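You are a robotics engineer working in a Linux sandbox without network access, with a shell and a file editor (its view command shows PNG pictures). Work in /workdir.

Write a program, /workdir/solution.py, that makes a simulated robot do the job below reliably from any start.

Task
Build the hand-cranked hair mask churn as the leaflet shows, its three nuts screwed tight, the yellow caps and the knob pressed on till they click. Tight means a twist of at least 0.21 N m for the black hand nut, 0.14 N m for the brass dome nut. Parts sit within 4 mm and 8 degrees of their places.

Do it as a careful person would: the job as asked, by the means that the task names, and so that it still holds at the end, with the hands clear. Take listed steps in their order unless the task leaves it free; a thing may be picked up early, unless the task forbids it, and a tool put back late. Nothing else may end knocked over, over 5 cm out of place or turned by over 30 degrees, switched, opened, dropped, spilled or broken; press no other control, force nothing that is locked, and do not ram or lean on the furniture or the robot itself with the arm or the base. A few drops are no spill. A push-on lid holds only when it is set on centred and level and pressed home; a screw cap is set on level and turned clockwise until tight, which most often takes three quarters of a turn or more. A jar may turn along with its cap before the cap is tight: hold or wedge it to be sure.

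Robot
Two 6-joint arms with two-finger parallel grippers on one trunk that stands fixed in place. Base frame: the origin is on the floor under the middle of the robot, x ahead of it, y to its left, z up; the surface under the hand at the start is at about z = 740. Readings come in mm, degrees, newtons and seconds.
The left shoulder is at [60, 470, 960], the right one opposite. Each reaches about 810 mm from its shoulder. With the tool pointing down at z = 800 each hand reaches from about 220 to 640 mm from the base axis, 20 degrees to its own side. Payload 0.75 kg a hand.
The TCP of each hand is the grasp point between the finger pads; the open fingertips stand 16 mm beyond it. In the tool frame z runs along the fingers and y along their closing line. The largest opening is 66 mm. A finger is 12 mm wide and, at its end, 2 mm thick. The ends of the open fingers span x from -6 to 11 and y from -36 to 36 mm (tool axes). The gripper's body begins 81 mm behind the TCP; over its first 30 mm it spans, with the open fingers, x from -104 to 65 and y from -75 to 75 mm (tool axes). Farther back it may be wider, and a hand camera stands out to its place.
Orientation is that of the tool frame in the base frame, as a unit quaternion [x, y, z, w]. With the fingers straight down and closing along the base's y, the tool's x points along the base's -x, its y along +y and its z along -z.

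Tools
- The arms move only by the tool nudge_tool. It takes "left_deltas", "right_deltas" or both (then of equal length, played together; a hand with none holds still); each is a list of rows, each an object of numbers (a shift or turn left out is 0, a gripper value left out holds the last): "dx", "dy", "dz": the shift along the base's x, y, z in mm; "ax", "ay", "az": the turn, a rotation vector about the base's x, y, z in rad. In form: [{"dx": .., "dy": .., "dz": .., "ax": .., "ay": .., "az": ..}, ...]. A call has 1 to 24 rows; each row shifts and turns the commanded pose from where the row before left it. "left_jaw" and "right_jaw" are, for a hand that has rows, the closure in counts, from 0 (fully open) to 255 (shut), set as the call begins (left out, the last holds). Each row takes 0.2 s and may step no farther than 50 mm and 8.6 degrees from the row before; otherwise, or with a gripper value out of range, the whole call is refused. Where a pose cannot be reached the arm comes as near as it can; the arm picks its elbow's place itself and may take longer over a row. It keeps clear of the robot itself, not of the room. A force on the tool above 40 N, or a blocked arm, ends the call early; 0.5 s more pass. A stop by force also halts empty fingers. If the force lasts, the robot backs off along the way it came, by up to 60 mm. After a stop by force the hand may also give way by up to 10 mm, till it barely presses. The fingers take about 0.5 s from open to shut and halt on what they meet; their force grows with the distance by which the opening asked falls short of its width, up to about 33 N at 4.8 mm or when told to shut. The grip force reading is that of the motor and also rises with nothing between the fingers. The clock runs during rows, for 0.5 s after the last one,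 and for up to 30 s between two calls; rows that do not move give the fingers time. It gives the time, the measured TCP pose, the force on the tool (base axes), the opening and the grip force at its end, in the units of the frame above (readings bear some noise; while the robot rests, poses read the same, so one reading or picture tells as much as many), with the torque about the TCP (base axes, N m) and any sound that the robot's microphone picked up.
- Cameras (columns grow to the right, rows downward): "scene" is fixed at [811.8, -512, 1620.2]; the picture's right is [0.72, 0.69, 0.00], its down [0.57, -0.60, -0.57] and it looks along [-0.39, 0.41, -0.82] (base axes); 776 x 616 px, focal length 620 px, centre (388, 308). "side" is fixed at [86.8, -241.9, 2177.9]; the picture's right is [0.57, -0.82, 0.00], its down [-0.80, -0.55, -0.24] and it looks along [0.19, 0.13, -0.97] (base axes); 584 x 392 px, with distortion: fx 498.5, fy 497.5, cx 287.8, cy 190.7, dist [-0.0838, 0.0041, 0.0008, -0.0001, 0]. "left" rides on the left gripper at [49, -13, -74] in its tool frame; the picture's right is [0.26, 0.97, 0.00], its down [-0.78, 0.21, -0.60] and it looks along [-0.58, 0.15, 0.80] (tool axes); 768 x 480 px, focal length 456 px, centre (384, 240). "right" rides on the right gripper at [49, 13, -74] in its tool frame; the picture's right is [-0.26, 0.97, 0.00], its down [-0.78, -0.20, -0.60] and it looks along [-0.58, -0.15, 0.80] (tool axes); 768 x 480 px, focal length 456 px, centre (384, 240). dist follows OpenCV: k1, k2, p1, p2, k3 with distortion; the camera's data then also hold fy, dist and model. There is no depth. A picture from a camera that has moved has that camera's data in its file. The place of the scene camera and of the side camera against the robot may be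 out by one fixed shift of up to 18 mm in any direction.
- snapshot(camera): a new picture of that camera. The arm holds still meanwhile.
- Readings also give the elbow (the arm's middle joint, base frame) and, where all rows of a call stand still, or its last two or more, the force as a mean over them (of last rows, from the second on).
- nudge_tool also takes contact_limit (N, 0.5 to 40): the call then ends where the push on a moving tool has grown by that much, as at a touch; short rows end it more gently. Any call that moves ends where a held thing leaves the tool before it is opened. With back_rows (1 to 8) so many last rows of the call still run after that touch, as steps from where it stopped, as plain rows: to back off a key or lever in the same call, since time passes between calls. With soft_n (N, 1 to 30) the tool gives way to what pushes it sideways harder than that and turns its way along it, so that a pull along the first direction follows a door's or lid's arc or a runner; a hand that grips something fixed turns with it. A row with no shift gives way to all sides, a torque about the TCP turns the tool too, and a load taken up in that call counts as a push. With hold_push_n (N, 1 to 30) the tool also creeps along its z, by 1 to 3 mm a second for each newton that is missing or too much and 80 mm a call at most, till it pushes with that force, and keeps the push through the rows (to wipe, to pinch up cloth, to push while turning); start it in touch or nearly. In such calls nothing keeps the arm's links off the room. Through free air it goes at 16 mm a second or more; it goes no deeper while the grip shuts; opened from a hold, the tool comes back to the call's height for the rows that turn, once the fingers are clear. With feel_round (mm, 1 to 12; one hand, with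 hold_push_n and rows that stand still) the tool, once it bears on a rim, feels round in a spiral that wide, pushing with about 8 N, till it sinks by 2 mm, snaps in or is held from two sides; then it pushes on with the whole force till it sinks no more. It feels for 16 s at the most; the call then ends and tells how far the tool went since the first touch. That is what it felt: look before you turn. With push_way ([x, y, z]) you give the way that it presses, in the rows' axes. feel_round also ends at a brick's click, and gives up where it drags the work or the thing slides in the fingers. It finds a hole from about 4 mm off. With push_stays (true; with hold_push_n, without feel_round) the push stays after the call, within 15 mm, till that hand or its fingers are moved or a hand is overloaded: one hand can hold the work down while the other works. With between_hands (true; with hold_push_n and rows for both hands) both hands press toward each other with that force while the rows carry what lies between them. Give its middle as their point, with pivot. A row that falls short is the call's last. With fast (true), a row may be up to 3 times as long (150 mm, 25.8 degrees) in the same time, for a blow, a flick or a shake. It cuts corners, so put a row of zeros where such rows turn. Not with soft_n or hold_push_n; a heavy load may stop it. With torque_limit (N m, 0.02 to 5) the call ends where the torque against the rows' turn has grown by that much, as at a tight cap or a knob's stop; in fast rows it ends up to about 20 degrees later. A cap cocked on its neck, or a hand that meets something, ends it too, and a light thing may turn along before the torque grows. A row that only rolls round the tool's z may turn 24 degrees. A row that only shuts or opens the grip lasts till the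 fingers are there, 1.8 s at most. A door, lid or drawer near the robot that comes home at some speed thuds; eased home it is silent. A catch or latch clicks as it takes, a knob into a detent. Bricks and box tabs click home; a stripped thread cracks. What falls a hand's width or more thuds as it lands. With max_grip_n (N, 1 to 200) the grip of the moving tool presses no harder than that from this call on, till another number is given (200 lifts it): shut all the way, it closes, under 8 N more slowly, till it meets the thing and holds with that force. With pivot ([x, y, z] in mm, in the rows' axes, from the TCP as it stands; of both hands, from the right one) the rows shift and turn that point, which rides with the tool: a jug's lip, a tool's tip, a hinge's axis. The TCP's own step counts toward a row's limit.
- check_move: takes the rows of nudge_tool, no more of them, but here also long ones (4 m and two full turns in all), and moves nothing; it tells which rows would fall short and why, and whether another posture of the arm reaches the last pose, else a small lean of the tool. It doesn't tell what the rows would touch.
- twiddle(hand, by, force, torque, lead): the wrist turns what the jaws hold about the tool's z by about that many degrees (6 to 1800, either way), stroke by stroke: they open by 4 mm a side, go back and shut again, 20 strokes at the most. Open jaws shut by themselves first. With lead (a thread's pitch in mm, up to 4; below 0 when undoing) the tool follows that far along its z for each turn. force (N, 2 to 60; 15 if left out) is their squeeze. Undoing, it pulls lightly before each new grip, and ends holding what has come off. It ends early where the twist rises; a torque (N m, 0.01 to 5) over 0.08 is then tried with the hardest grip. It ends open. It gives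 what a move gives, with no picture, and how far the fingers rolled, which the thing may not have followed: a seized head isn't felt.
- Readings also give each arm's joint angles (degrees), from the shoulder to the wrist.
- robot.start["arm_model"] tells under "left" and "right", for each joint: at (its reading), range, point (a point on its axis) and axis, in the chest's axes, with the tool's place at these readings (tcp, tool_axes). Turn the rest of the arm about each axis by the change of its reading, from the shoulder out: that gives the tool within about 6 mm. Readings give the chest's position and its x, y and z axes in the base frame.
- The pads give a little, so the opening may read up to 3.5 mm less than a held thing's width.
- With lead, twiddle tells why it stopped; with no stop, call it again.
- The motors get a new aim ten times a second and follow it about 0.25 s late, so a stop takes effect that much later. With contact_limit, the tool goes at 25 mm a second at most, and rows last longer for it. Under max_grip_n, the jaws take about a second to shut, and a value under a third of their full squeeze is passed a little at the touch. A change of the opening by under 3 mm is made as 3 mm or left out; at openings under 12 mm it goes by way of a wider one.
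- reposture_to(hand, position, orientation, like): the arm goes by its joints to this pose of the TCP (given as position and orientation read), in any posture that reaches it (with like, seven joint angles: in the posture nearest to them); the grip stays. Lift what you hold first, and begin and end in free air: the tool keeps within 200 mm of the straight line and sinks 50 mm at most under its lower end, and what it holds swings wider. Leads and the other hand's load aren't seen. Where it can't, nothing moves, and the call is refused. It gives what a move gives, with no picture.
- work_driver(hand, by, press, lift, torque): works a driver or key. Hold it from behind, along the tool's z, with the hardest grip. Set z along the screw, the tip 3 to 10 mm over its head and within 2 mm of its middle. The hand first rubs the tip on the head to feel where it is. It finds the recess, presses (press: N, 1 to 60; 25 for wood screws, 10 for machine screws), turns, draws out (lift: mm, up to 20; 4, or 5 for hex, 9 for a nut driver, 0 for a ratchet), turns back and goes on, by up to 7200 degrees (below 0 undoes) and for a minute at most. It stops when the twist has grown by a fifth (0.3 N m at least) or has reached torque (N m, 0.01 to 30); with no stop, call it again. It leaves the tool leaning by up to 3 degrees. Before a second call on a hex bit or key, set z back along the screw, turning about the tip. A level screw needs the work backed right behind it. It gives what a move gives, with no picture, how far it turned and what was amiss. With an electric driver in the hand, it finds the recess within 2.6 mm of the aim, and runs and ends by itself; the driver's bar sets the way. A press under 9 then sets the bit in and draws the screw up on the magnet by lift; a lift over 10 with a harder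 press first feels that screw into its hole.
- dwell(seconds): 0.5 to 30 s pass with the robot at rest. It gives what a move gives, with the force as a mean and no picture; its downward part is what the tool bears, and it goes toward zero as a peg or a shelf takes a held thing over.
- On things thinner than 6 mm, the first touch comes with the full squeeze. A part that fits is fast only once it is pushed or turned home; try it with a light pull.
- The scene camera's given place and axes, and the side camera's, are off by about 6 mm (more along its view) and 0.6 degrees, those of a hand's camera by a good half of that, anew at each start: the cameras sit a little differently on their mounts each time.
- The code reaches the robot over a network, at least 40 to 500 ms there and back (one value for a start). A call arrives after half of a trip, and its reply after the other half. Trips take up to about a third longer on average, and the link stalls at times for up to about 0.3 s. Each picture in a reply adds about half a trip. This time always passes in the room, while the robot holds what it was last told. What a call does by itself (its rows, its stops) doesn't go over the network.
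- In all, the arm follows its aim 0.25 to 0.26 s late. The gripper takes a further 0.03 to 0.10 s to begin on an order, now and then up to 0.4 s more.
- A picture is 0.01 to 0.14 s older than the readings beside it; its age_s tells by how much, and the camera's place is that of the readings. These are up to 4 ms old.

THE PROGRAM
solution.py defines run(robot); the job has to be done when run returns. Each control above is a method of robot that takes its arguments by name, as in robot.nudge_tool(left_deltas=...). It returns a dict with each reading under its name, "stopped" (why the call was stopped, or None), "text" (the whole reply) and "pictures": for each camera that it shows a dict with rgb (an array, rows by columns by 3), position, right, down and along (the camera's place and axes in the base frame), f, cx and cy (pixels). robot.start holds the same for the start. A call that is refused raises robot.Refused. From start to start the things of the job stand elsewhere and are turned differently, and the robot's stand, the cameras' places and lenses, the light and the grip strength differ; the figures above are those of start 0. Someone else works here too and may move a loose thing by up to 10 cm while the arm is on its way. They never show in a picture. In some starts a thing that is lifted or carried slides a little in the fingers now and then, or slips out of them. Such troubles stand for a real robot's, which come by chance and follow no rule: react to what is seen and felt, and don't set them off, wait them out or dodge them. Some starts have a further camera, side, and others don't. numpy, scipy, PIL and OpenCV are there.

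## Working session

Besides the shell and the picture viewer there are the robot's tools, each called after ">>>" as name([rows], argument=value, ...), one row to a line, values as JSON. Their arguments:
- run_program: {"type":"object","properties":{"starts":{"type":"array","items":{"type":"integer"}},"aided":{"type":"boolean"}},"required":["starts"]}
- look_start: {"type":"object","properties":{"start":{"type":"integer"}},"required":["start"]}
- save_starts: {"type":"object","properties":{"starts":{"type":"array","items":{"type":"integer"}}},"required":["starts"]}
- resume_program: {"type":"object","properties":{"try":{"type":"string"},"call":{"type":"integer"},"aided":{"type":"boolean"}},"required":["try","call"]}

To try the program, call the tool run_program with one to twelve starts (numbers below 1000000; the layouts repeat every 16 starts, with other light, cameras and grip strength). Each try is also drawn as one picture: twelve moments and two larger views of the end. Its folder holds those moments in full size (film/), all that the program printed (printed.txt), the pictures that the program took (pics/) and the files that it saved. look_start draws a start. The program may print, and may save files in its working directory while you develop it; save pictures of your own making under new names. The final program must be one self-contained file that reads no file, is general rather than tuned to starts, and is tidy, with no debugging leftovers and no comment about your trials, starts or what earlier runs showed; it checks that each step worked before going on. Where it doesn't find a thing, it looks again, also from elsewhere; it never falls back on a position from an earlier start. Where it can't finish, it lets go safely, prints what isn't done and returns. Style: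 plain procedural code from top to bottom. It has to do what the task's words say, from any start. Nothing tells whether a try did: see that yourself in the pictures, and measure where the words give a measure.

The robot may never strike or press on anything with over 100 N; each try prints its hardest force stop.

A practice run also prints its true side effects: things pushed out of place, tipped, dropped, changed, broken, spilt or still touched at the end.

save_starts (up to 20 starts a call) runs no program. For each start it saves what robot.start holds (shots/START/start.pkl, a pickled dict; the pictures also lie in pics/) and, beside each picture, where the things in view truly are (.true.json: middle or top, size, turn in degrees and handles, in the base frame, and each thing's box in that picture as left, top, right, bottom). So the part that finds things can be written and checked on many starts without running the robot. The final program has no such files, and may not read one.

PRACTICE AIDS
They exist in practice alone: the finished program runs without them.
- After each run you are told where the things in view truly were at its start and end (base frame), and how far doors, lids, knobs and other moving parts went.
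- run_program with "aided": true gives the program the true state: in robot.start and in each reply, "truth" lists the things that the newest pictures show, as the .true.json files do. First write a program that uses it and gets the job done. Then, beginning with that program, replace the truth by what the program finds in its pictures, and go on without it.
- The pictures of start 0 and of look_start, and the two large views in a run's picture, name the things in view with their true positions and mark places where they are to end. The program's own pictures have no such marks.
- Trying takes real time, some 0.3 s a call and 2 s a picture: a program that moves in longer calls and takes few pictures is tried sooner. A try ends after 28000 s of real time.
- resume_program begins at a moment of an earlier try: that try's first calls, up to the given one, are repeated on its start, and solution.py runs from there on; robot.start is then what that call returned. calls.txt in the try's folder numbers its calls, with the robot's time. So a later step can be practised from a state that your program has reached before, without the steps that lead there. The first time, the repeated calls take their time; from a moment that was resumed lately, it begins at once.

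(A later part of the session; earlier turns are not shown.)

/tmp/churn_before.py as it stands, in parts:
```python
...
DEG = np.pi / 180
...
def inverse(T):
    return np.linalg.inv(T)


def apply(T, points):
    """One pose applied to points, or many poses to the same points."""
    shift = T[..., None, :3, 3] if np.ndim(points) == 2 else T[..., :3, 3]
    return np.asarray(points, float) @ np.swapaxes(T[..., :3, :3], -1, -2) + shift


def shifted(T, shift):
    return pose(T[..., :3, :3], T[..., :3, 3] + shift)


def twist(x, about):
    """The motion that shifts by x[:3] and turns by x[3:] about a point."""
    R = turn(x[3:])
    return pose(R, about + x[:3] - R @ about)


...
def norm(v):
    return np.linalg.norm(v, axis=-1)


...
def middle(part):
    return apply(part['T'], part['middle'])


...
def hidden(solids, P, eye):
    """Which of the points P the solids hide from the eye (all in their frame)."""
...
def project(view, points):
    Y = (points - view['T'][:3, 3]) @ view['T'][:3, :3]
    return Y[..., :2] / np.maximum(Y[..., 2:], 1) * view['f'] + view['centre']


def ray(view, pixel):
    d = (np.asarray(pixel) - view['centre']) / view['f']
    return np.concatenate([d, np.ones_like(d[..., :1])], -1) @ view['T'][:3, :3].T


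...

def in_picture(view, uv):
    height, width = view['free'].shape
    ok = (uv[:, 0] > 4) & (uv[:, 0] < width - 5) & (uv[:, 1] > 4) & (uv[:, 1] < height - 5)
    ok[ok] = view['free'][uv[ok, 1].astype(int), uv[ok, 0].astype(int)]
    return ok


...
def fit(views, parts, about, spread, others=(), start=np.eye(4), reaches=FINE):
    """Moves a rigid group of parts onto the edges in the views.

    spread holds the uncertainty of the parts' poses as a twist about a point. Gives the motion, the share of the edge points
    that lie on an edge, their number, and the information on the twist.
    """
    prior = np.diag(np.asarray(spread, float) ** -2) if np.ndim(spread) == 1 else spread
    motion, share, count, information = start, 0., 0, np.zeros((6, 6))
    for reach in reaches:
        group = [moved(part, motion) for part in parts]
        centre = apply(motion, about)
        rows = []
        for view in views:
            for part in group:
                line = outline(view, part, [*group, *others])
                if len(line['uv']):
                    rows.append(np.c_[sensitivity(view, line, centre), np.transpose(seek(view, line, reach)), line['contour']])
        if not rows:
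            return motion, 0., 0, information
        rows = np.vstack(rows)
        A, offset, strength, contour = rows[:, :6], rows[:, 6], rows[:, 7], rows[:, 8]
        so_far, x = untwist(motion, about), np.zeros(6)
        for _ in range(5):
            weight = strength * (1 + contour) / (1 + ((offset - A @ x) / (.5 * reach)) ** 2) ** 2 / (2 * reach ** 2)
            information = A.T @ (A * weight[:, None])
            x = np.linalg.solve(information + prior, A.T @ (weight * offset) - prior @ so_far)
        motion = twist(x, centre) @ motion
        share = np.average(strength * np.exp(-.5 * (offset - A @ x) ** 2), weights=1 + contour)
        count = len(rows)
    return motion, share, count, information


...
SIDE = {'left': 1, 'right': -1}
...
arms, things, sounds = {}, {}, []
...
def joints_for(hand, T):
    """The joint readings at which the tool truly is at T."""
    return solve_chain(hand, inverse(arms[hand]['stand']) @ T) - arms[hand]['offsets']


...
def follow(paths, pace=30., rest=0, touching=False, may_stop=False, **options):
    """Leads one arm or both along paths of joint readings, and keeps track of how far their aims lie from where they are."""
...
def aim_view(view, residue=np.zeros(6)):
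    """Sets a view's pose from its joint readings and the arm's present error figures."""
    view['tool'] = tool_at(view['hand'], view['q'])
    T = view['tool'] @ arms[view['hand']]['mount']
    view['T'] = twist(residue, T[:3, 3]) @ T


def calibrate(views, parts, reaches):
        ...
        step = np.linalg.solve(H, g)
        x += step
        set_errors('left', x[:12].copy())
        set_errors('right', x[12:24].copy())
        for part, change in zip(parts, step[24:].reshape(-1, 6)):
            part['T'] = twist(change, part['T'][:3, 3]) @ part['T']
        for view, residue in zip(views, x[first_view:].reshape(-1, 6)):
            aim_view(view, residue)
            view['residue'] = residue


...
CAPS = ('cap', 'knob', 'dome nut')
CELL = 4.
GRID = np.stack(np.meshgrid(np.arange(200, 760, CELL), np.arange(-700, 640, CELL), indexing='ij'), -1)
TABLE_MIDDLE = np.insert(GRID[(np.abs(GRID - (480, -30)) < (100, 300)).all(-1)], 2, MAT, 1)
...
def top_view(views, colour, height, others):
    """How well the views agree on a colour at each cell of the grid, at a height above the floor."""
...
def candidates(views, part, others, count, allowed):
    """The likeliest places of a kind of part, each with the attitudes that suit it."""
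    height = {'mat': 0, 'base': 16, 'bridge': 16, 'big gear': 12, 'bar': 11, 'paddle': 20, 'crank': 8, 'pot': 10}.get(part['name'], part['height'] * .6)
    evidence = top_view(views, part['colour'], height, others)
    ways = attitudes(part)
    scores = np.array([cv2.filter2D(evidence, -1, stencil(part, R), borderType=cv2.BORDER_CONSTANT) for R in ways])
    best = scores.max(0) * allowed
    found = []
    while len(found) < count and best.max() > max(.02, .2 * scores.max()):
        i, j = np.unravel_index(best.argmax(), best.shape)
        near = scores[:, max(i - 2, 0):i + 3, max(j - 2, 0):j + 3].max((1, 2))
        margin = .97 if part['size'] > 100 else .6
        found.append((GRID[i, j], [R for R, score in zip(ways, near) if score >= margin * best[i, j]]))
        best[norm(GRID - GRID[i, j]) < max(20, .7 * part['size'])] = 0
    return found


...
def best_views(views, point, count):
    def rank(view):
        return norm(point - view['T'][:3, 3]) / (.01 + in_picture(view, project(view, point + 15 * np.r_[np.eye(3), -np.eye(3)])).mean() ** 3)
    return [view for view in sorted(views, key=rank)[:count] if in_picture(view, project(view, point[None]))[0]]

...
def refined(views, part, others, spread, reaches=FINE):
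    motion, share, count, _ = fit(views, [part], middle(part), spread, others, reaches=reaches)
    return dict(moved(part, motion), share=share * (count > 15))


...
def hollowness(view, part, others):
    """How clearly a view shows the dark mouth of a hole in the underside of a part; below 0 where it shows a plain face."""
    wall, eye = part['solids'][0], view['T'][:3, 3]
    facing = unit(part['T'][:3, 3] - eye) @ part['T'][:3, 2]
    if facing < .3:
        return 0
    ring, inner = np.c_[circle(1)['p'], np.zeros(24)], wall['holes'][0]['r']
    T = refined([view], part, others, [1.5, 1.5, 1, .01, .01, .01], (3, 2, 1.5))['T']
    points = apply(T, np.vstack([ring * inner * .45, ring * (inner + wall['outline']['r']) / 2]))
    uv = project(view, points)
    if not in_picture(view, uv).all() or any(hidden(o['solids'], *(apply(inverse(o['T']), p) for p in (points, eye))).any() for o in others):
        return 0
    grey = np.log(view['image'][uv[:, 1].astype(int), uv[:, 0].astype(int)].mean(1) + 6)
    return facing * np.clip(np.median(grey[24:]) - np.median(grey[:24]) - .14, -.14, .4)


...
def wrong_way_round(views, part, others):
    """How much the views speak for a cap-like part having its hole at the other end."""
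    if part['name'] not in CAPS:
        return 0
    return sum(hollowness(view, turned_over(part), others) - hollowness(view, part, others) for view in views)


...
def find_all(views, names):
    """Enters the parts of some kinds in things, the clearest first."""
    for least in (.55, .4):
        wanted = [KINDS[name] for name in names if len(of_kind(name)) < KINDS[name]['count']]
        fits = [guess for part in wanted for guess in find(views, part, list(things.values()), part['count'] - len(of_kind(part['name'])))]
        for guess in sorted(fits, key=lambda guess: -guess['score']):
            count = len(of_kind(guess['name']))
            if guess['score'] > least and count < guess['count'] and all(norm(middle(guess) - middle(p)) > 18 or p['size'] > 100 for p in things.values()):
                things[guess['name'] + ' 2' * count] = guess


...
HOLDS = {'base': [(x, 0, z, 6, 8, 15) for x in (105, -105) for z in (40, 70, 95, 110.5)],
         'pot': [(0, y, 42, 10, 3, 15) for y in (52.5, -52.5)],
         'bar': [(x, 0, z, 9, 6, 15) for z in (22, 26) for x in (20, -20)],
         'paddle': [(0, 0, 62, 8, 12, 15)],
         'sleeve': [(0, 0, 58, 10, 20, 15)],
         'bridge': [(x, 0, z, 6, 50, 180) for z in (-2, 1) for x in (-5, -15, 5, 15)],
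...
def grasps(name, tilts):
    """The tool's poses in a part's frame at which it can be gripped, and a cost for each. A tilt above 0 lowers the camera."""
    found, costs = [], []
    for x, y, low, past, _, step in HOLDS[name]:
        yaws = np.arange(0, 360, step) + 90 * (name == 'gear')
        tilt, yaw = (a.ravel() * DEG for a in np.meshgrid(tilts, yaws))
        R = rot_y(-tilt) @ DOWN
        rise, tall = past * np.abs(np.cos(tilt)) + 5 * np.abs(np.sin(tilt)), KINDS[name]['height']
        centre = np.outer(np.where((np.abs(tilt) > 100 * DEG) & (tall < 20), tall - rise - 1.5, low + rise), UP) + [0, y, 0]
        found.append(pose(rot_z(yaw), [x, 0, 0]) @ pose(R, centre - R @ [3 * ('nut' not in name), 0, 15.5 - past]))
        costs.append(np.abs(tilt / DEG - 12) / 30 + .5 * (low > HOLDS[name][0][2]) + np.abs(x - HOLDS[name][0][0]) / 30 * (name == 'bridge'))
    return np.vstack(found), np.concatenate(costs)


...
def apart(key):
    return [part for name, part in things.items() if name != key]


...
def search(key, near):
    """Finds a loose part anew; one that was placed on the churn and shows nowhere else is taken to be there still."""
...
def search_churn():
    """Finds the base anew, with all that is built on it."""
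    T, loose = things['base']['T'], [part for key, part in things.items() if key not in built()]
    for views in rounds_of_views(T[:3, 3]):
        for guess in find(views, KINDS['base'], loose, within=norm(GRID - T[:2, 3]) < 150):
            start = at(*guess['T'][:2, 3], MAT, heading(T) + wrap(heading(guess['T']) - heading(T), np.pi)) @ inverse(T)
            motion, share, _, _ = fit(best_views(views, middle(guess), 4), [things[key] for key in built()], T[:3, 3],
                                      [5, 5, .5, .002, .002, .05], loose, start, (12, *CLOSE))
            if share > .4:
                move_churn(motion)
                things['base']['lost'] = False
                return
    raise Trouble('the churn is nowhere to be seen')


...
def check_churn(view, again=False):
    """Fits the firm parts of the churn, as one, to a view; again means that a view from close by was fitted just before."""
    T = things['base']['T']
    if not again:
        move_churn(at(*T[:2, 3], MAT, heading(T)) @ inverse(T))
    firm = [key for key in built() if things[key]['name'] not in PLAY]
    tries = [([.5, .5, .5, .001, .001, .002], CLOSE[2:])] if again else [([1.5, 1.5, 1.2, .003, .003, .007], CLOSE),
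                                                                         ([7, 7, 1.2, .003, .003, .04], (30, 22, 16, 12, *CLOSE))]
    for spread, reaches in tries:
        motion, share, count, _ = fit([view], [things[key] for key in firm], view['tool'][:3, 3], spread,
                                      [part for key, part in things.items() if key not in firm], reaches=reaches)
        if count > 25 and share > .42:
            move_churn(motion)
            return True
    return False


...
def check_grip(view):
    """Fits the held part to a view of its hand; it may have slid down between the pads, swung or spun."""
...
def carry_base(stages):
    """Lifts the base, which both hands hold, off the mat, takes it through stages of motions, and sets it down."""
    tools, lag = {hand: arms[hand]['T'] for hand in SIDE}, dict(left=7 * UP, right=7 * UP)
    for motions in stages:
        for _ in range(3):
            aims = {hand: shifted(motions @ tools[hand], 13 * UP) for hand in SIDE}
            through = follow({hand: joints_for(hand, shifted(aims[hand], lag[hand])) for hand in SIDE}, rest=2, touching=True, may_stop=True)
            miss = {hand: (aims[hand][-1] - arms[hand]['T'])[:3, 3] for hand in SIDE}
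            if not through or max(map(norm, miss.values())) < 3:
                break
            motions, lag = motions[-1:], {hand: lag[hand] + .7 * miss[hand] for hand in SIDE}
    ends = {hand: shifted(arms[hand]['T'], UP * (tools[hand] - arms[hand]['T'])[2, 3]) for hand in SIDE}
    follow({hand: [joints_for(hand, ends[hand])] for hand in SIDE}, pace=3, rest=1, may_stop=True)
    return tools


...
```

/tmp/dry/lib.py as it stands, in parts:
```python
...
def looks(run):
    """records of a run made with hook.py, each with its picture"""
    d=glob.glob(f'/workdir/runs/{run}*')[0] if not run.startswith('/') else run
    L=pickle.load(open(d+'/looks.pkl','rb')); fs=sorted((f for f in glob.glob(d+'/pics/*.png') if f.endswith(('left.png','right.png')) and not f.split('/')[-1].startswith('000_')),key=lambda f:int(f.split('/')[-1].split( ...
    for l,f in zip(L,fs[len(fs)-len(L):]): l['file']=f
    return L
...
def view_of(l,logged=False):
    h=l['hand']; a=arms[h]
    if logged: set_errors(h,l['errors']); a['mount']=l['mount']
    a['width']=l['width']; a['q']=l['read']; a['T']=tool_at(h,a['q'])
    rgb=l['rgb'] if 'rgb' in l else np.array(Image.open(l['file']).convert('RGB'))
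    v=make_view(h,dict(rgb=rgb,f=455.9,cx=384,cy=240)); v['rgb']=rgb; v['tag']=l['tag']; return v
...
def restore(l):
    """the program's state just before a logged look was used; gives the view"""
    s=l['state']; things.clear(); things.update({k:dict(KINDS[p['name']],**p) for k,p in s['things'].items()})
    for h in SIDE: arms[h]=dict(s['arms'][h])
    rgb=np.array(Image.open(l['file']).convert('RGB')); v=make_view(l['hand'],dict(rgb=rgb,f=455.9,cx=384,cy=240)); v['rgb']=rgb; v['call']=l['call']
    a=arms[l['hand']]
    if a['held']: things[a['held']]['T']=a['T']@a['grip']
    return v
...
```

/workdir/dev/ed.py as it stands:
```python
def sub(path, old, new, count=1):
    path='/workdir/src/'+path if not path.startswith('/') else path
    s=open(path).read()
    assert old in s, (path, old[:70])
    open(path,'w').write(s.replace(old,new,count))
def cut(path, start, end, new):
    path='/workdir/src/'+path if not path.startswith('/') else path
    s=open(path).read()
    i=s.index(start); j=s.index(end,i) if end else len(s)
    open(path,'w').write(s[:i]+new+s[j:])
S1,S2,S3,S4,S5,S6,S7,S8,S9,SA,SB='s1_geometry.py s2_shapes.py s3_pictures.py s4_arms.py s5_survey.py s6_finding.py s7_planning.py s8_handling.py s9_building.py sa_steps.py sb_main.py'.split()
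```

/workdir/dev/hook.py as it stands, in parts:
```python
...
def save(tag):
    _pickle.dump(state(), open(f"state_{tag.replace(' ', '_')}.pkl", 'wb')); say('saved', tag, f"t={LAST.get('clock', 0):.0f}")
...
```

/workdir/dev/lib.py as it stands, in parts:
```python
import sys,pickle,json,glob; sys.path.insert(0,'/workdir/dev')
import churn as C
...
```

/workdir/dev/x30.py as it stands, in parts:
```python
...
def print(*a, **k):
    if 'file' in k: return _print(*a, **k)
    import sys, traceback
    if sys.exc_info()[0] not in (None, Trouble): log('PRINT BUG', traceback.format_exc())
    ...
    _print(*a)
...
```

```bash
cd /workdir; export OMP_NUM_THREADS=1; cat > /tmp/e.py <<'EOF'
import sys,re; sys.path.insert(0,'/workdir/dev')
from ed import *
cut(S3,'def ray(','def in_picture(','')
sub(S5,"            view['residue'] = residue\n","")
sub(S3,"""Gives the motion, the share of the edge points
    that lie on an edge, their number, and the information on the twist.""","""Gives the motion, the share of the edge points
    that lie on an edge, and their number.""")
sub(S3,"""    prior = np.diag(np.asarray(spread, float) ** -2) if np.ndim(spread) == 1 else spread
    motion, share, count, information = start, 0., 0, np.zeros((6, 6))
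""","""    prior = np.diag(np.asarray(spread, float) ** -2)
    motion, share, count = start, 0., 0
""")
sub(S3,"return motion, 0., 0, information","return motion, 0., 0")
sub(S3,"""            information = A.T @ (A * weight[:, None])
            x = np.linalg.solve(information + prior,""","""            x = np.linalg.solve(A.T @ (A * weight[:, None]) + prior,""")
sub(S3,"return motion, share, count, information","return motion, share, count")
sub(S6,"count, _ = fit(","count = fit(")
sub(S8,"count, _ = fit(","count = fit(",9)
sub(S8,"share, _, _ = fit(","share, _ = fit(",9)
sub(S8,"""T[:3, 3],
                                      [5, 5, .5, .002, .002, .05]""","""T[:3, 3],
                                   [5, 5, .5, .002, .002, .05]""")
sub(S8,"""spread,
                                      [part for key, part in things.items() if key not in firm]""","""spread,
                                   [part for key, part in things.items() if key not in firm]""")
sub(S6,"""    height = {'mat': 0, 'base': 16, 'bridge': 16, 'big gear': 12, 'bar': 11, 'paddle': 20, 'crank': 8, 'pot': 10}.get(part['name'], part['height'] * .6)
    evidence = top_view(views, part['colour'], height, others)
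""","""    evidence = top_view(views, part['colour'], BULK.get(part['name'], part['height'] * .6), others)
""")
sub(S6,"CELL = 4.\n","""# The heights above the floor at which some kinds show most of their colour.
BULK = {'mat': 0, 'base': 16, 'bridge': 16, 'big gear': 12, 'bar': 11, 'paddle': 20, 'crank': 8, 'pot': 10}
CELL = 4.
""")
sub(S6,"""        return norm(point - view['T'][:3, 3]) / (.01 + in_picture(view, project(view, point + 15 * np.r_[np.eye(3), -np.eye(3)])).mean() ** 3)
""","""        framed = in_picture(view, project(view, point + 15 * np.r_[np.eye(3), -np.eye(3)]))
        return norm(point - view['T'][:3, 3]) / (.01 + framed.mean() ** 3)
""")
sub(S6,"""    if not in_picture(view, uv).all() or any(hidden(o['solids'], *(apply(inverse(o['T']), p) for p in (points, eye))).any() for o in others):
""","""    covered = any(hidden(o['solids'], *(apply(inverse(o['T']), p) for p in (points, eye))).any() for o in others)
    if covered or not in_picture(view, uv).all():
""")
sub(S6,"""            if guess['score'] > least and count < guess['count'] and all(norm(middle(guess) - middle(p)) > 18 or p['size'] > 100 for p in things.values()):
""","""            alone = all(norm(middle(guess) - middle(part)) > 18 or part['size'] > 100 for part in things.values())
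            if guess['score'] > least and count < guess['count'] and alone:
""")
sub(S7,"""        costs.append(np.abs(tilt / DEG - 12) / 30 + .5 * (low > HOLDS[name][0][2]) + np.abs(x - HOLDS[name][0][0]) / 30 * (name == 'bridge'))
""","""        off_centre = np.abs(x - HOLDS[name][0][0]) * (name == 'bridge')
        costs.append(np.abs(tilt / DEG - 12) / 30 + .5 * (low > HOLDS[name][0][2]) + off_centre / 30)
""")
sub(S9,"""            through = follow({hand: joints_for(hand, shifted(aims[hand], lag[hand])) for hand in SIDE}, rest=2, touching=True, may_stop=True)
""","""            paths = {hand: joints_for(hand, shifted(aims[hand], lag[hand])) for hand in SIDE}
            through = follow(paths, rest=2, touching=True, may_stop=True)
""")
EOF
python3 /tmp/e.py && python3 build.py final && diff /tmp/churn_before.py solution.py | grep '^>' | cut -c1-150
cat > dev/t_replay.py <<'EOF'
from lib import *
L=looks('053_start49'); n=0
for l in L[22::6]:
    v=restore(l); a=arms[l['hand']]; out=[l['call']]
    if a['held']: out+=[C.check_grip(v),a['grip'][:3,3].round(2)]
    out+=[C.check_churn(v),things['base']['T'][:3,3].round(2)]
    for k in ('cap','knob','dome nut'): out+=[round(float(C.wrong_way_round([v],things[k],apart(k))),3)]
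    print(out)
V=[restore(l) for l in L if 55<l['call']<80]; V=[view_of(l,True) for l in L[:20]]; restore(L[20])
for v in V: aim_view(v)
C.rounds_of_views=lambda p:[V]; C.search_churn(); print(things['base']['T'][:3,3].round(2)); C.search('crank',middle(things['crank'])); print(things['crank']['T'][:3,3].round(2))
EOF
mkdir -p /tmp/old && cp /tmp/churn_before.py /tmp/old/churn.py && sed "s#/workdir/dev'#/tmp/old'#" dev/lib.py > /tmp/old/lib.py && cp dev/t_replay.py /tmp/old/
cd dev; ( (cd /tmp/old; python3 t_replay.py > /tmp/r_old.txt 2>&1; cd /workdir/dev; python3 t_survey.py 053_start73 > /tmp/s1.txt 2>&1) & (python3 t_replay.py > /tmp/r_new.txt 2>&1; python3 t_dry.py 2 > /tmp/d1.txt 2>&1); wait); cmp /tmp/r_old.txt /tmp/r_new.txt && echo same; wc -l /tmp/r_new.txt; tail -4 /tmp/r_new.txt; cat /tmp/s1.txt /tmp/d1.txt | cut -c1-600
```

```text
>     that lie on an edge, and their number.
>     prior = np.diag(np.asarray(spread, float) ** -2)
>     motion, share, count = start, 0., 0
>             return motion, 0., 0
>             x = np.linalg.solve(A.T @ (A * weight[:, None]) + prior, A.T @ (weight * offset) - prior @ so_far)
>     return motion, share, count
> # The heights above the floor at which some kinds show most of their colour.
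> BULK = {'mat': 0, 'base': 16, 'bridge': 16, 'big gear': 12, 'bar': 11, 'paddle': 20, 'crank': 8, 'pot': 10}
>     evidence = top_view(views, part['colour'], BULK.get(part['name'], part['height'] * .6), others)
>         framed = in_picture(view, project(view, point + 15 * np.r_[np.eye(3), -np.eye(3)]))
>         return norm(point - view['T'][:3, 3]) / (.01 + framed.mean() ** 3)
>     motion, share, count = fit(views, [part], middle(part), spread, others, reaches=reaches)
>     covered = any(hidden(o['solids'], *(apply(inverse(o['T']), p) for p in (points, eye))).any() for o in others)
>     if covered or not in_picture(view, uv).all():
>             alone = all(norm(middle(guess) - middle(part)) > 18 or part['size'] > 100 for part in things.values())
>             if guess['score'] > least and count < guess['count'] and alone:
>         off_centre = np.abs(x - HOLDS[name][0][0]) * (name == 'bridge')
>         costs.append(np.abs(tilt / DEG - 12) / 30 + .5 * (low > HOLDS[name][0][2]) + off_centre / 30)
>             motion, share, _ = fit(best_views(views, middle(guess), 4), [things[key] for key in built()], T[:3, 3],
>                                    [5, 5, .5, .002, .002, .05], loose, start, (12, *CLOSE))
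>         motion, share, count = fit([view], [things[key] for key in firm], view['tool'][:3, 3], spread,
>                                    [part for key, part in things.items() if key not in firm], reaches=reaches)
>     motion, share, count = fit(own, [dict(part, T=arm['grip'])], pads, [1.5, .5, 1.2, .01, .02, .03], reaches=CLOSE[1:])
>             motion, share, count = fit(own, [dict(part, T=grip)], pads, [3, .5, 2.5, .01, .05, .06], reaches=(18, 13, *CLOSE))
>         motion, share, _ = fit(own, [dict(part, T=best[1])], pads, [1, .5, 1, .01, .015, .02], reaches=CLOSE[2:])
>             paths = {hand: joints_for(hand, shifted(aims[hand], lag[hand])) for hand in SIDE}
>             through = follow(paths, rest=2, touching=True, may_stop=True)
same
27 /tmp/r_new.txt
[1023, True, array([447.63, -64.53, 748.52]), -0.119, 0.0, -0.117]
[1060, True, array([446.83, -64.85, 748.05]), -0.117, 0.0, -0.116]
[489.77  10.42 747.8 ]
[ 399.6  -174.71  747.83]
053_start73 None 45 [array([ 0.02, -0.02], dtype=float32), array([ 0.04, -0.01], dtype=float32)] ['mat [403. -40.] cs 0.74'] missing []  {'nut': array([ 271., -294.]), 'nut 2': array([ 281., -220.]), 'dome nut': array([ 322., -352.]), 'knob': array([ 413., -307.]), 'cap': array([ 371., -426.]), 'cap 2': array([ 265., -359.])}
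2 2 [] 38 {'rows': 3723, 'calls': 545, 'strokes': 6} [460,-22,90] pot:L20 bar:L25 pad:L25 pad:L20 sle:L5 sle:R10 sle:L5 bri:L35 nut:R20 nut:L-0 nut:R-30 nut:R-0 col:R-30 bus:L25 bus:L20 gea:R15 gea:R20 cap:R20 cap:R30 big:R10 cra:R15 [452,-66,90] dom:R-0 kno:R50
```

```bash
cd /workdir; python3 -c "import solution; print(solution.run)"; tail -12 solution.py; cp solution.py dev/final_054.py; rm -rf dev/src_054; cp -r src dev/src_054; md5sum solution.py
```

```text
<function run at 0x7fafccf6c040>
            persist(install, *left[0])
            del left[0]
    except Exception as trouble:
        print(f'Giving up, since {trouble}. Not built on: {", ".join(step[0] for step in left)}.')
    for attempt in range(4):
        try:
            free_hands(anywhere=attempt > 1)
            break
        except Exception as trouble:
            print(f'Trouble: {trouble}.')
    if not left:
        print('The churn is built.')
97d249524bede18da5887f530064af60  solution.py
```

>>> run_program(starts=[50,53])

```text
start 50: the program ran to its end; ended at 2021 s after 1018 calls; force stops 0; side effects: none; picture: runs/054_start50/film.png
truly, at the start (base frame, mm): churn base middle [493.0, 10.0, 808.0], turned -90.0 degrees; enamel pot middle [564.0, 219.0, 783.0], turned -155.0 degrees; pivot bar middle [603.0, 408.0, 768.0], turned 16.0 degrees; wire paddle middle [341.0, 165.0, 800.0], turned -2.0 degrees; black sleeve middle [408.0, 360.0, 789.0], turned -90.0 degrees; brass bush middle [325.0, 224.0, 755.0], turned -72.0 degrees; small gear middle [483.0, -288.0, 754.0], turned -128.0 degrees; wire paddle middle [341.0, 441.0, 792.0], turned -174.0 degrees; black sleeve middle [343.0, 360.0, 789.0], turned -90.0 degrees; brass bush middle [551.0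, 354.0, 755.0], turned 180.0 degrees; small gear middle [624.0, -389.0, 752.0], turned -6.0 degrees; green bridge middle [353.0, 10.0, 791.0], turned -90.0 degrees; steel collar middle [295.0, -35.0, 751.0], turned -144.0 degrees; big gear middle [522.0, -204.0, 770.0], turned -94.0 degrees; crank arm middle [403.0, -195.0, 761.0], turned -90.0 degrees; yellow shaft cap middle [534.0, -417.0, 747.0], turned -21.0 degrees
truly, at the end (base frame, mm): churn base middle [453.0, -74.0, 808.0], turned -91.0 degrees; enamel pot middle [452.0, -48.0, 801.0], turned 148.0 degrees; pivot bar middle [452.0, -49.0, 790.0], turned -91.0 degrees; wire paddle middle [452.0, -69.0, 834.0], turned -89.0 degrees; black sleeve middle [452.0, -179.0, 807.0], turned -151.0 degrees; brass bush middle [452.0, -29.0, 856.0], turned 22.0 degrees; small gear middle [453.0, -68.0, 870.0], turned -178.0 degrees; wire paddle middle [453.0, -29.0, 834.0], turned 89.0 degrees; black sleeve middle [454.0, 31.0, 807.0], turned -76.0 degrees; brass bush middle [452.0, -69.0, 856.0], turned 65.0 degrees; small gear middle [452.0, -29.0, 870.0], turned 91.0 degrees; green bridge middle [452.0, -73.0, 883.0], turned -91.0 degrees; steel collar middle [452.0, -118.0, 860.0], turned 103.0 degrees; big gear middle [452.0, -118.0, 886.0], turned 87.0 degrees; crank arm middle [432.0, -117.0, 911.0], turned 178.0 degrees; yellow shaft cap middle [452.0, -69.0, 883.0], turned -37.0 degrees
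The churn is built.

start 53: the program ran to its end; ended at 2524 s after 1175 calls; force stops 0; side effects: none; picture: runs/054_start53/film.png
truly, at the start (base frame, mm): churn base middle [493.0, 10.0, 808.0], turned -90.0 degrees; enamel pot middle [550.0, 232.0, 783.0], turned -90.0 degrees; pivot bar middle [577.0, 434.0, 765.0], turned -58.0 degrees; wire paddle middle [417.0, 180.0, 800.0], turned 151.0 degrees; black sleeve middle [408.0, 360.0, 789.0], turned -90.0 degrees; brass bush middle [287.0, 216.0, 751.0], turned 172.0 degrees; small gear middle [512.0, -416.0, 746.0], turned 16.0 degrees; wire paddle middle [475.0, 369.0, 800.0], turned 96.0 degrees; black sleeve middle [343.0, 360.0, 789.0], turned -90.0 degrees; brass bush middle [306.0, 283.0, 755.0], turned -168.0 degrees; small gear middle [605.0, -369.0, 754.0], turned -176.0 degrees; green bridge middle [353.0, 10.0, 791.0], turned -90.0 degrees; steel collar middle [493.0, -244.0, 752.0], turned -144.0 degrees; big gear middle [558.0, -195.0, 770.0], turned -90.0 degrees; crank arm middle [451.0, -182.0, 761.0], turned -163.0 degrees; yellow shaft cap middle [357.0, -373.0, 755.0], turned 116.0 degrees
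truly, at the end (base frame, mm): churn base middle [456.0, -76.0, 808.0], turned -90.0 degrees; enamel pot middle [457.0, -52.0, 801.0], turned -134.0 degrees; pivot bar middle [457.0, -51.0, 790.0], turned -90.0 degrees; wire paddle middle [457.0, -71.0, 834.0], turned 88.0 degrees; black sleeve middle [456.0, -181.0, 807.0], turned -163.0 degrees; brass bush middle [458.0, -31.0, 856.0], turned -77.0 degrees; small gear middle [457.0, -32.0, 870.0], turned -88.0 degrees; wire paddle middle [457.0, -31.0, 834.0], turned 2.0 degrees; black sleeve middle [457.0, 29.0, 807.0], turned -119.0 degrees; brass bush middle [457.0, -71.0, 856.0], turned 96.0 degrees; small gear middle [457.0, -71.0, 870.0], turned -179.0 degrees; green bridge middle [457.0, -76.0, 883.0], turned -90.0 degrees; big gear middle [456.0, -121.0, 886.0], turned 89.0 degrees; crank arm middle [436.0, -121.0, 910.0], turned 179.0 degrees; yellow shaft cap middle [457.0, -31.0, 883.0], turned 43.0 degrees; black hand nut middle [457.0, 29.0, 864.0], turned -125.0 degrees
Trouble: no hand can bring the bridge to its place as it lies.
Trouble: the bush 2 is not where it was.
The churn is built.
```

```bash
cd /workdir; for r in 054_start50 054_start53; do ls runs/$r | tr '\n' ' '; ls runs/$r/pics | wc -l; tail -3 runs/$r/calls.txt; done; python3 - <<'EOF'
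import glob
from PIL import Image
ims=[]
for r in ('054_start50','054_start53'):
    fs=sorted(glob.glob(f'/workdir/runs/{r}/pics/*.png'),key=lambda f:int(f.split('/')[-1].split('_')[0])); print(fs[-4:])
    ims+=[Image.open(f).convert('RGB').point(lambda v:int(255*(v/255)**.7)) for f in (fs[-3],fs[-1])]
W=Image.new('RGB',(1536,960))
for i,im in enumerate(ims): W.paste(im,(768*(i%2),480*(i//2)))
W.save('/tmp/a.png')
EOF
```

```text
calls.txt film film.png pics printed.txt solution.py 314
1016 2012.8 s nudge_tool
1017 2018.3 s nudge_tool
1018 2021.1 s nudge_tool
calls.txt film film.png pics printed.txt solution.py 348
1173 2515.1 s nudge_tool
1174 2520.8 s nudge_tool
1175 2523.8 s nudge_tool
['/workdir/runs/054_start50/pics/1049_right.png', '/workdir/runs/054_start50/pics/1060_right.png', '/workdir/runs/054_start50/pics/1065_right.png', '/workdir/runs/054_start50/pics/1079_right.png']
['/workdir/runs/054_start53/pics/1218_right.png', '/workdir/runs/054_start53/pics/1224_right.png', '/workdir/runs/054_start53/pics/1229_right.png', '/workdir/runs/054_start53/pics/1241_right.png']
```

View /workdir/runs/054_start50/film.png

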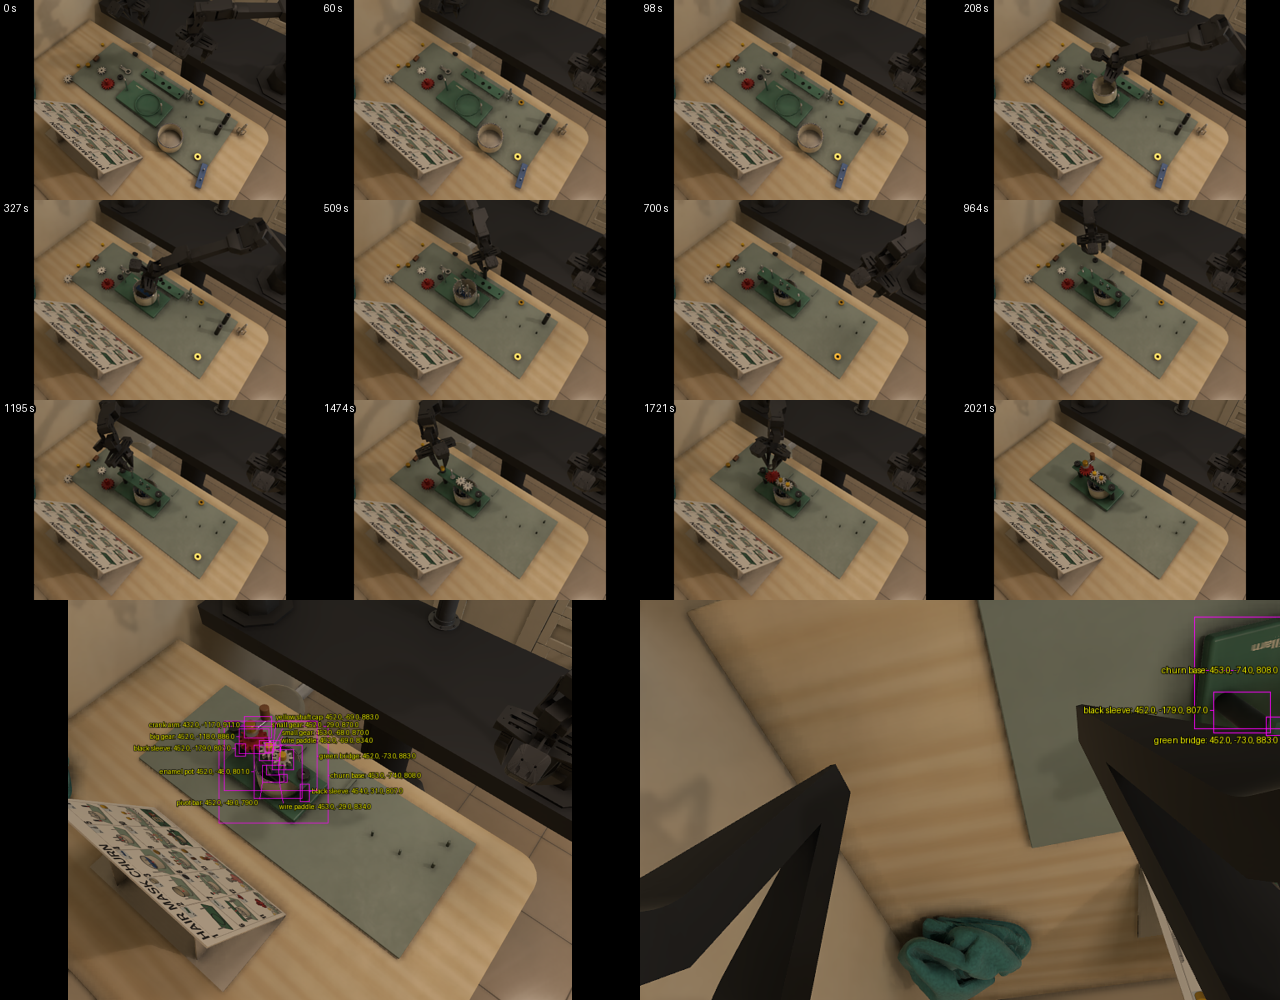

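View /workdir/runs/054_start53/film.png

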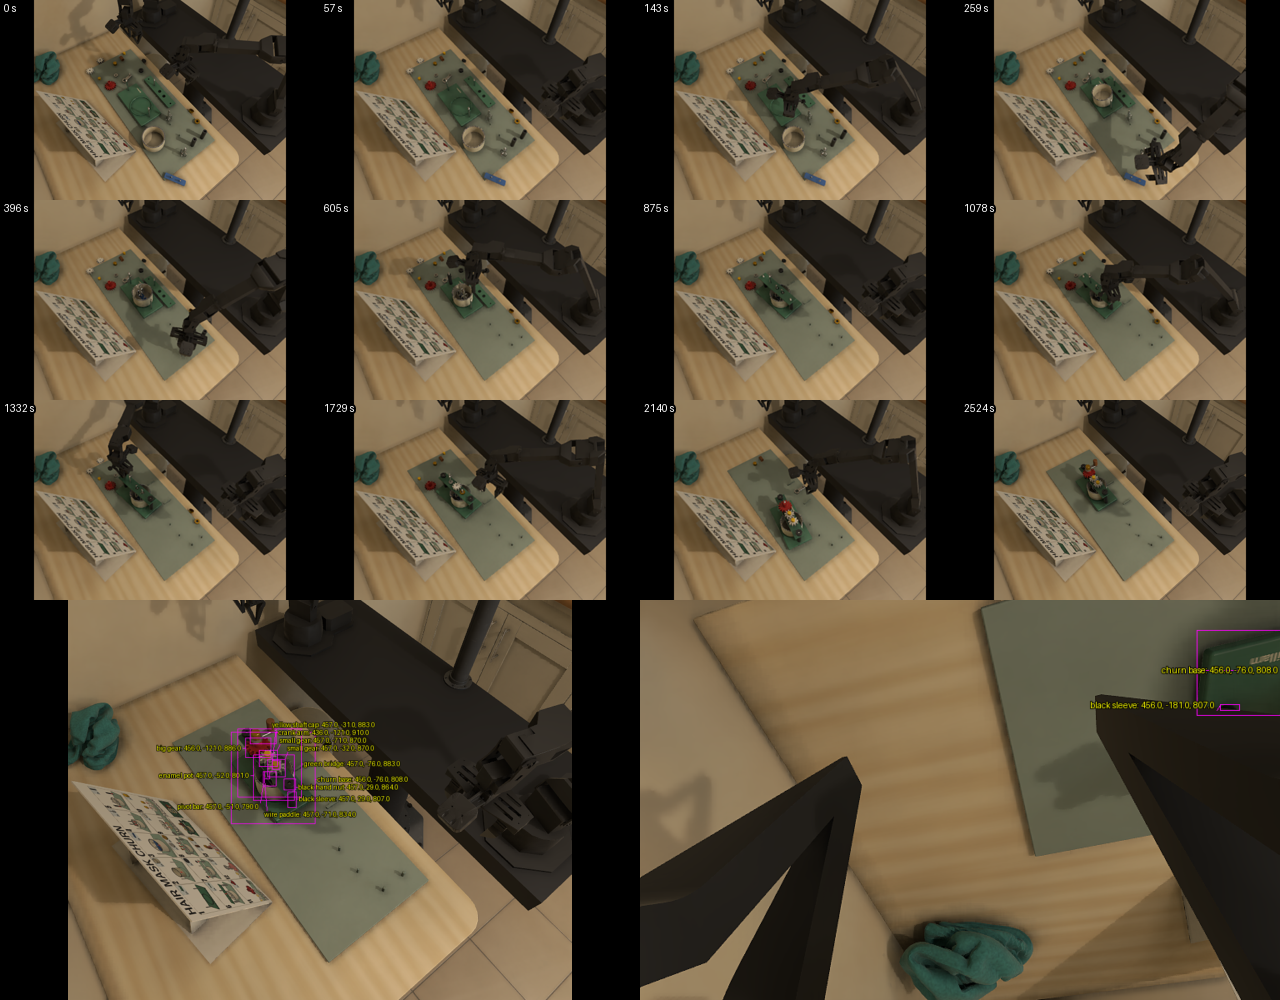

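```bash
cd /workdir; md5sum solution.py; wc -l solution.py; ls
```

```text
97d249524bede18da5887f530064af60  solution.py
2245 solution.py
build.py
dev
pics
runs
shots
solution.py
src
start0
```

View /tmp/a.png

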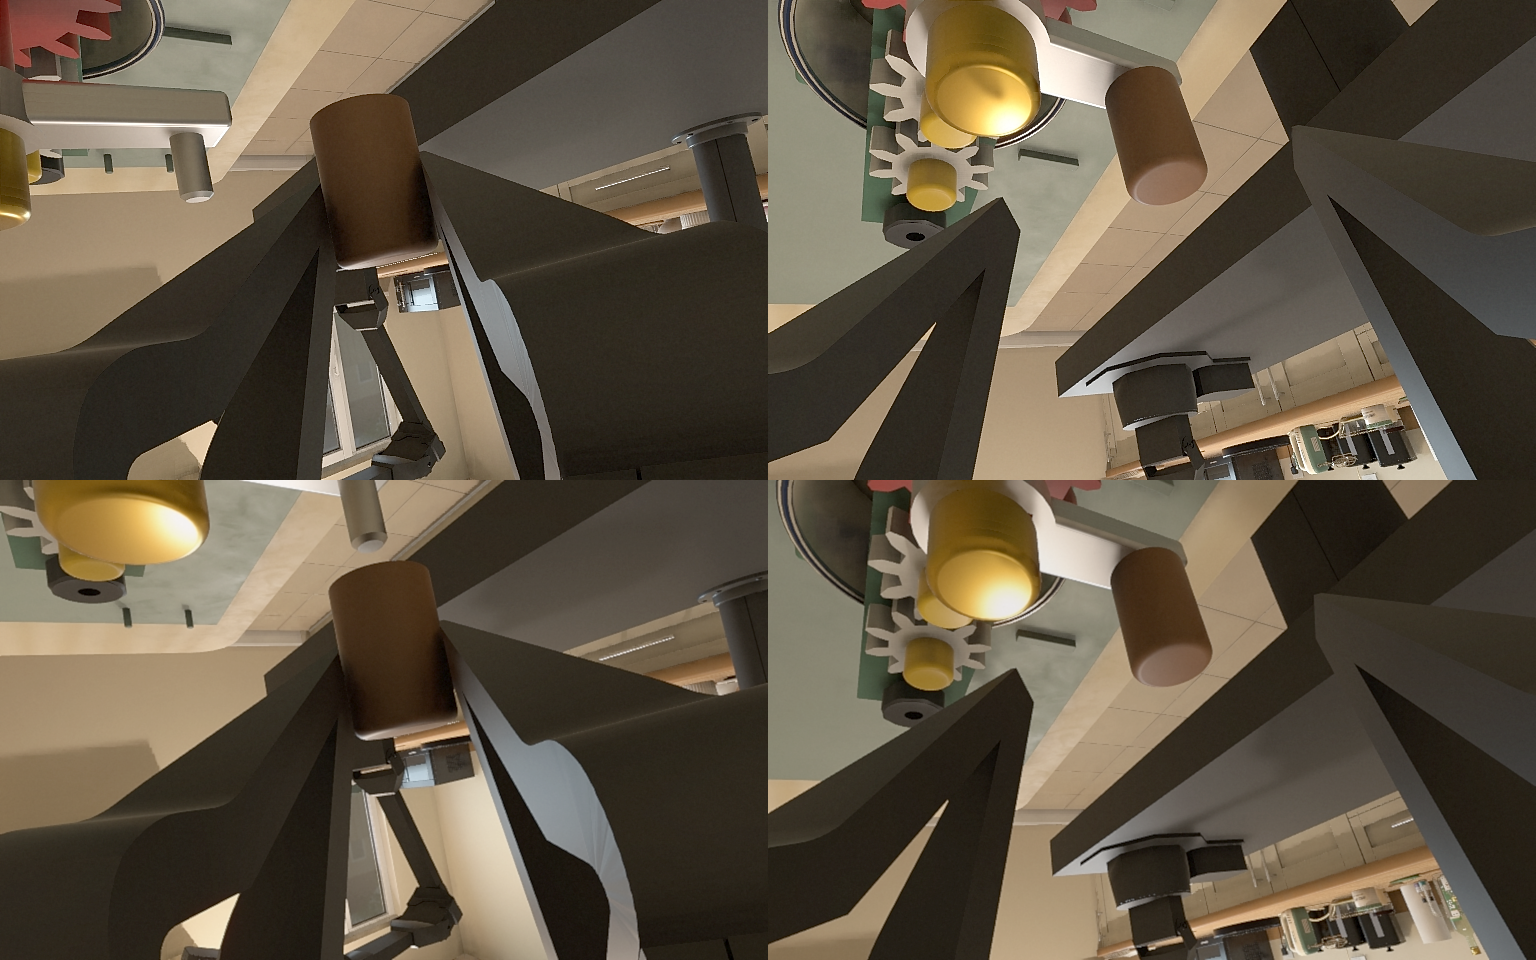

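```bash
cd /workdir; ls runs | tr '\n' ' '; echo
```

```text
002_start0 003_start0 004_start0 005_start0 006_start0 006_start16 007_start16 008_start1 008_start3 009_start1 010_start1 010_start2 011_start4 012_start100 012_start101 012_start102 012_start103 012_start104 012_start105 012_start106 012_start107 012_start96 012_start97 012_start98 012_start99 013_start1108 013_start2109 013_start3118 013_start4127 014_start1 015_start1 016_start1 017_start1 017_start16 018_start1 019_start1 020_start1 020_start2 021_start1 022_start1 023_start1 024_start1 025_start1 025_start2 026_start1 026_start2 027_start2 027_start5 028_start2 028_start5 029_start5 030_start2 030_start5 031_start2 031_start5 032_start5 033_start12 033_start5 034_start0 034_start3 035_start3 035_start4 036_start17 036_start19 037_start23 037_start29 038_start18 038_start22 039_start18 039_start29 039_start32 039_start38 039_start40 039_start41 039_start42 039_start43 039_start46 039_start47 040_start54 040_start56 041_start57 041_start58 042_start10 042_start11 043_start59 043_start62 044_start48 044_start63 045_start48 045_start63 046_start48 046_start63 047_start51 047_start64 051_start67 051_start70 052_start52 052_start61 053_start49 053_start73 054_start50 054_start53 
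```

>>> run_program(starts=[55,60])

```text
start 55: the program ran to its end; ended at 2520 s after 1127 calls; force stops 0; side effects: none; picture: runs/055_start55/film.png
truly, at the start (base frame, mm): churn base middle [565.0, -44.0, 808.0], turned -109.0 degrees; enamel pot middle [600.0, 182.0, 783.0], turned -90.0 degrees; pivot bar middle [646.0, 337.0, 768.0], turned -80.0 degrees; wire paddle middle [404.0, 156.0, 800.0], turned -180.0 degrees; black sleeve middle [458.0, 310.0, 789.0], turned -90.0 degrees; brass bush middle [339.0, -53.0, 751.0], turned 87.0 degrees; small gear middle [664.0, -398.0, 754.0], turned 127.0 degrees; wire paddle middle [523.0, 385.0, 792.0], turned 37.0 degrees; black sleeve middle [393.0, 310.0, 789.0], turned -90.0 degrees; brass bush middle [360.0, 266.0, 755.0], turned -37.0 degrees; small gear middle [532.0, -419.0, 754.0], turned 94.0 degrees; green bridge middle [403.0, -40.0, 791.0], turned -90.0 degrees; steel collar middle [344.0, -210.0, 750.0], turned 116.0 degrees; big gear middle [608.0, -245.0, 770.0], turned -90.0 degrees; crank arm middle [453.0, -245.0, 761.0], turned -90.0 degrees; yellow shaft cap middle [435.0, -389.0, 755.0], turned -32.0 degrees
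truly, at the end (base frame, mm): churn base middle [504.0, -126.0, 808.0], turned -91.0 degrees; enamel pot middle [504.0, -102.0, 801.0], turned -126.0 degrees; pivot bar middle [504.0, -102.0, 790.0], turned -90.0 degrees; wire paddle middle [504.0, -122.0, 834.0], turned 89.0 degrees; black sleeve middle [503.0, -232.0, 807.0], turned -167.0 degrees; brass bush middle [504.0, -122.0, 856.0], turned -124.0 degrees; small gear middle [504.0, -122.0, 870.0], turned -178.0 degrees; wire paddle middle [505.0, -82.0, 834.0], turned 90.0 degrees; black sleeve middle [506.0, -21.0, 807.0], turned -48.0 degrees; brass bush middle [504.0, -83.0, 856.0], turned 33.0 degrees; small gear middle [504.0, -82.0, 870.0], turned -90.0 degrees; green bridge middle [504.0, -127.0, 883.0], turned -91.0 degrees; steel collar middle [504.0, -172.0, 860.0], turned -57.0 degrees; big gear middle [504.0, -172.0, 886.0], turned 89.0 degrees; crank arm middle [484.0, -172.0, 911.0], turned 179.0 degrees; yellow shaft cap middle [505.0, -82.0, 883.0], turned 88.0 degrees
Trouble: it is unclear how the bush lies in the fingers.
Trouble: the bush is not where it was.
The churn is built.

start 60: the program ran to its end; ended at 2217 s after 1108 calls; force stops 0; side effects: none; picture: runs/055_start60/film.png
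truly, at the start (base frame, mm): churn base middle [493.0, 10.0, 808.0], turned -90.0 degrees; enamel pot middle [550.0, 232.0, 783.0], turned -90.0 degrees; pivot bar middle [350.0, 438.0, 765.0], turned 47.0 degrees; wire paddle middle [396.0, 193.0, 800.0], turned -40.0 degrees; black sleeve middle [408.0, 360.0, 789.0], turned -90.0 degrees; brass bush middle [288.0, 179.0, 751.0], turned -64.0 degrees; small gear middle [438.0, -418.0, 746.0], turned 47.0 degrees; wire paddle middle [483.0, 387.0, 800.0], turned -40.0 degrees; black sleeve middle [343.0, 360.0, 789.0], turned -90.0 degrees; brass bush middle [577.0, 336.0, 755.0], turned 56.0 degrees; small gear middle [461.0, -325.0, 754.0], turned -14.0 degrees; green bridge middle [353.0, 10.0, 791.0], turned -90.0 degrees; steel collar middle [470.0, -180.0, 752.0], turned -90.0 degrees; big gear middle [558.0, -195.0, 770.0], turned -90.0 degrees; crank arm middle [399.0, -213.0, 761.0], turned -105.0 degrees; yellow shaft cap middle [500.0, -423.0, 747.0], turned -131.0 degrees
truly, at the end (base frame, mm): churn base middle [454.0, -84.0, 808.0], turned -90.0 degrees; enamel pot middle [454.0, -59.0, 801.0], turned -150.0 degrees; pivot bar middle [453.0, -59.0, 790.0], turned 90.0 degrees; wire paddle middle [453.0, -79.0, 834.0], turned 0.0 degrees; black sleeve middle [455.0, -189.0, 807.0], turned -149.0 degrees; brass bush middle [454.0, -39.0, 856.0], turned 40.0 degrees; small gear middle [454.0, -39.0, 870.0], turned 89.0 degrees; wire paddle middle [453.0, -39.0, 834.0], turned -91.0 degrees; black sleeve middle [453.0, 21.0, 807.0], turned -87.0 degrees; small gear middle [454.0, -79.0, 870.0], turned 1.0 degrees; green bridge middle [453.0, -83.0, 883.0], turned -90.0 degrees; steel collar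 middle [454.0, -129.0, 860.0], turned -90.0 degrees; big gear middle [454.0, -128.0, 886.0], turned 90.0 degrees; crank arm middle [433.0, -129.0, 911.0], turned 180.0 degrees; yellow shaft cap middle [453.0, -39.0, 883.0], turned -158.0 degrees; black hand nut middle [453.0, 21.0, 864.0], turned 144.0 degrees
Trouble: the gear 2 is not where it was.
The churn is built.
```

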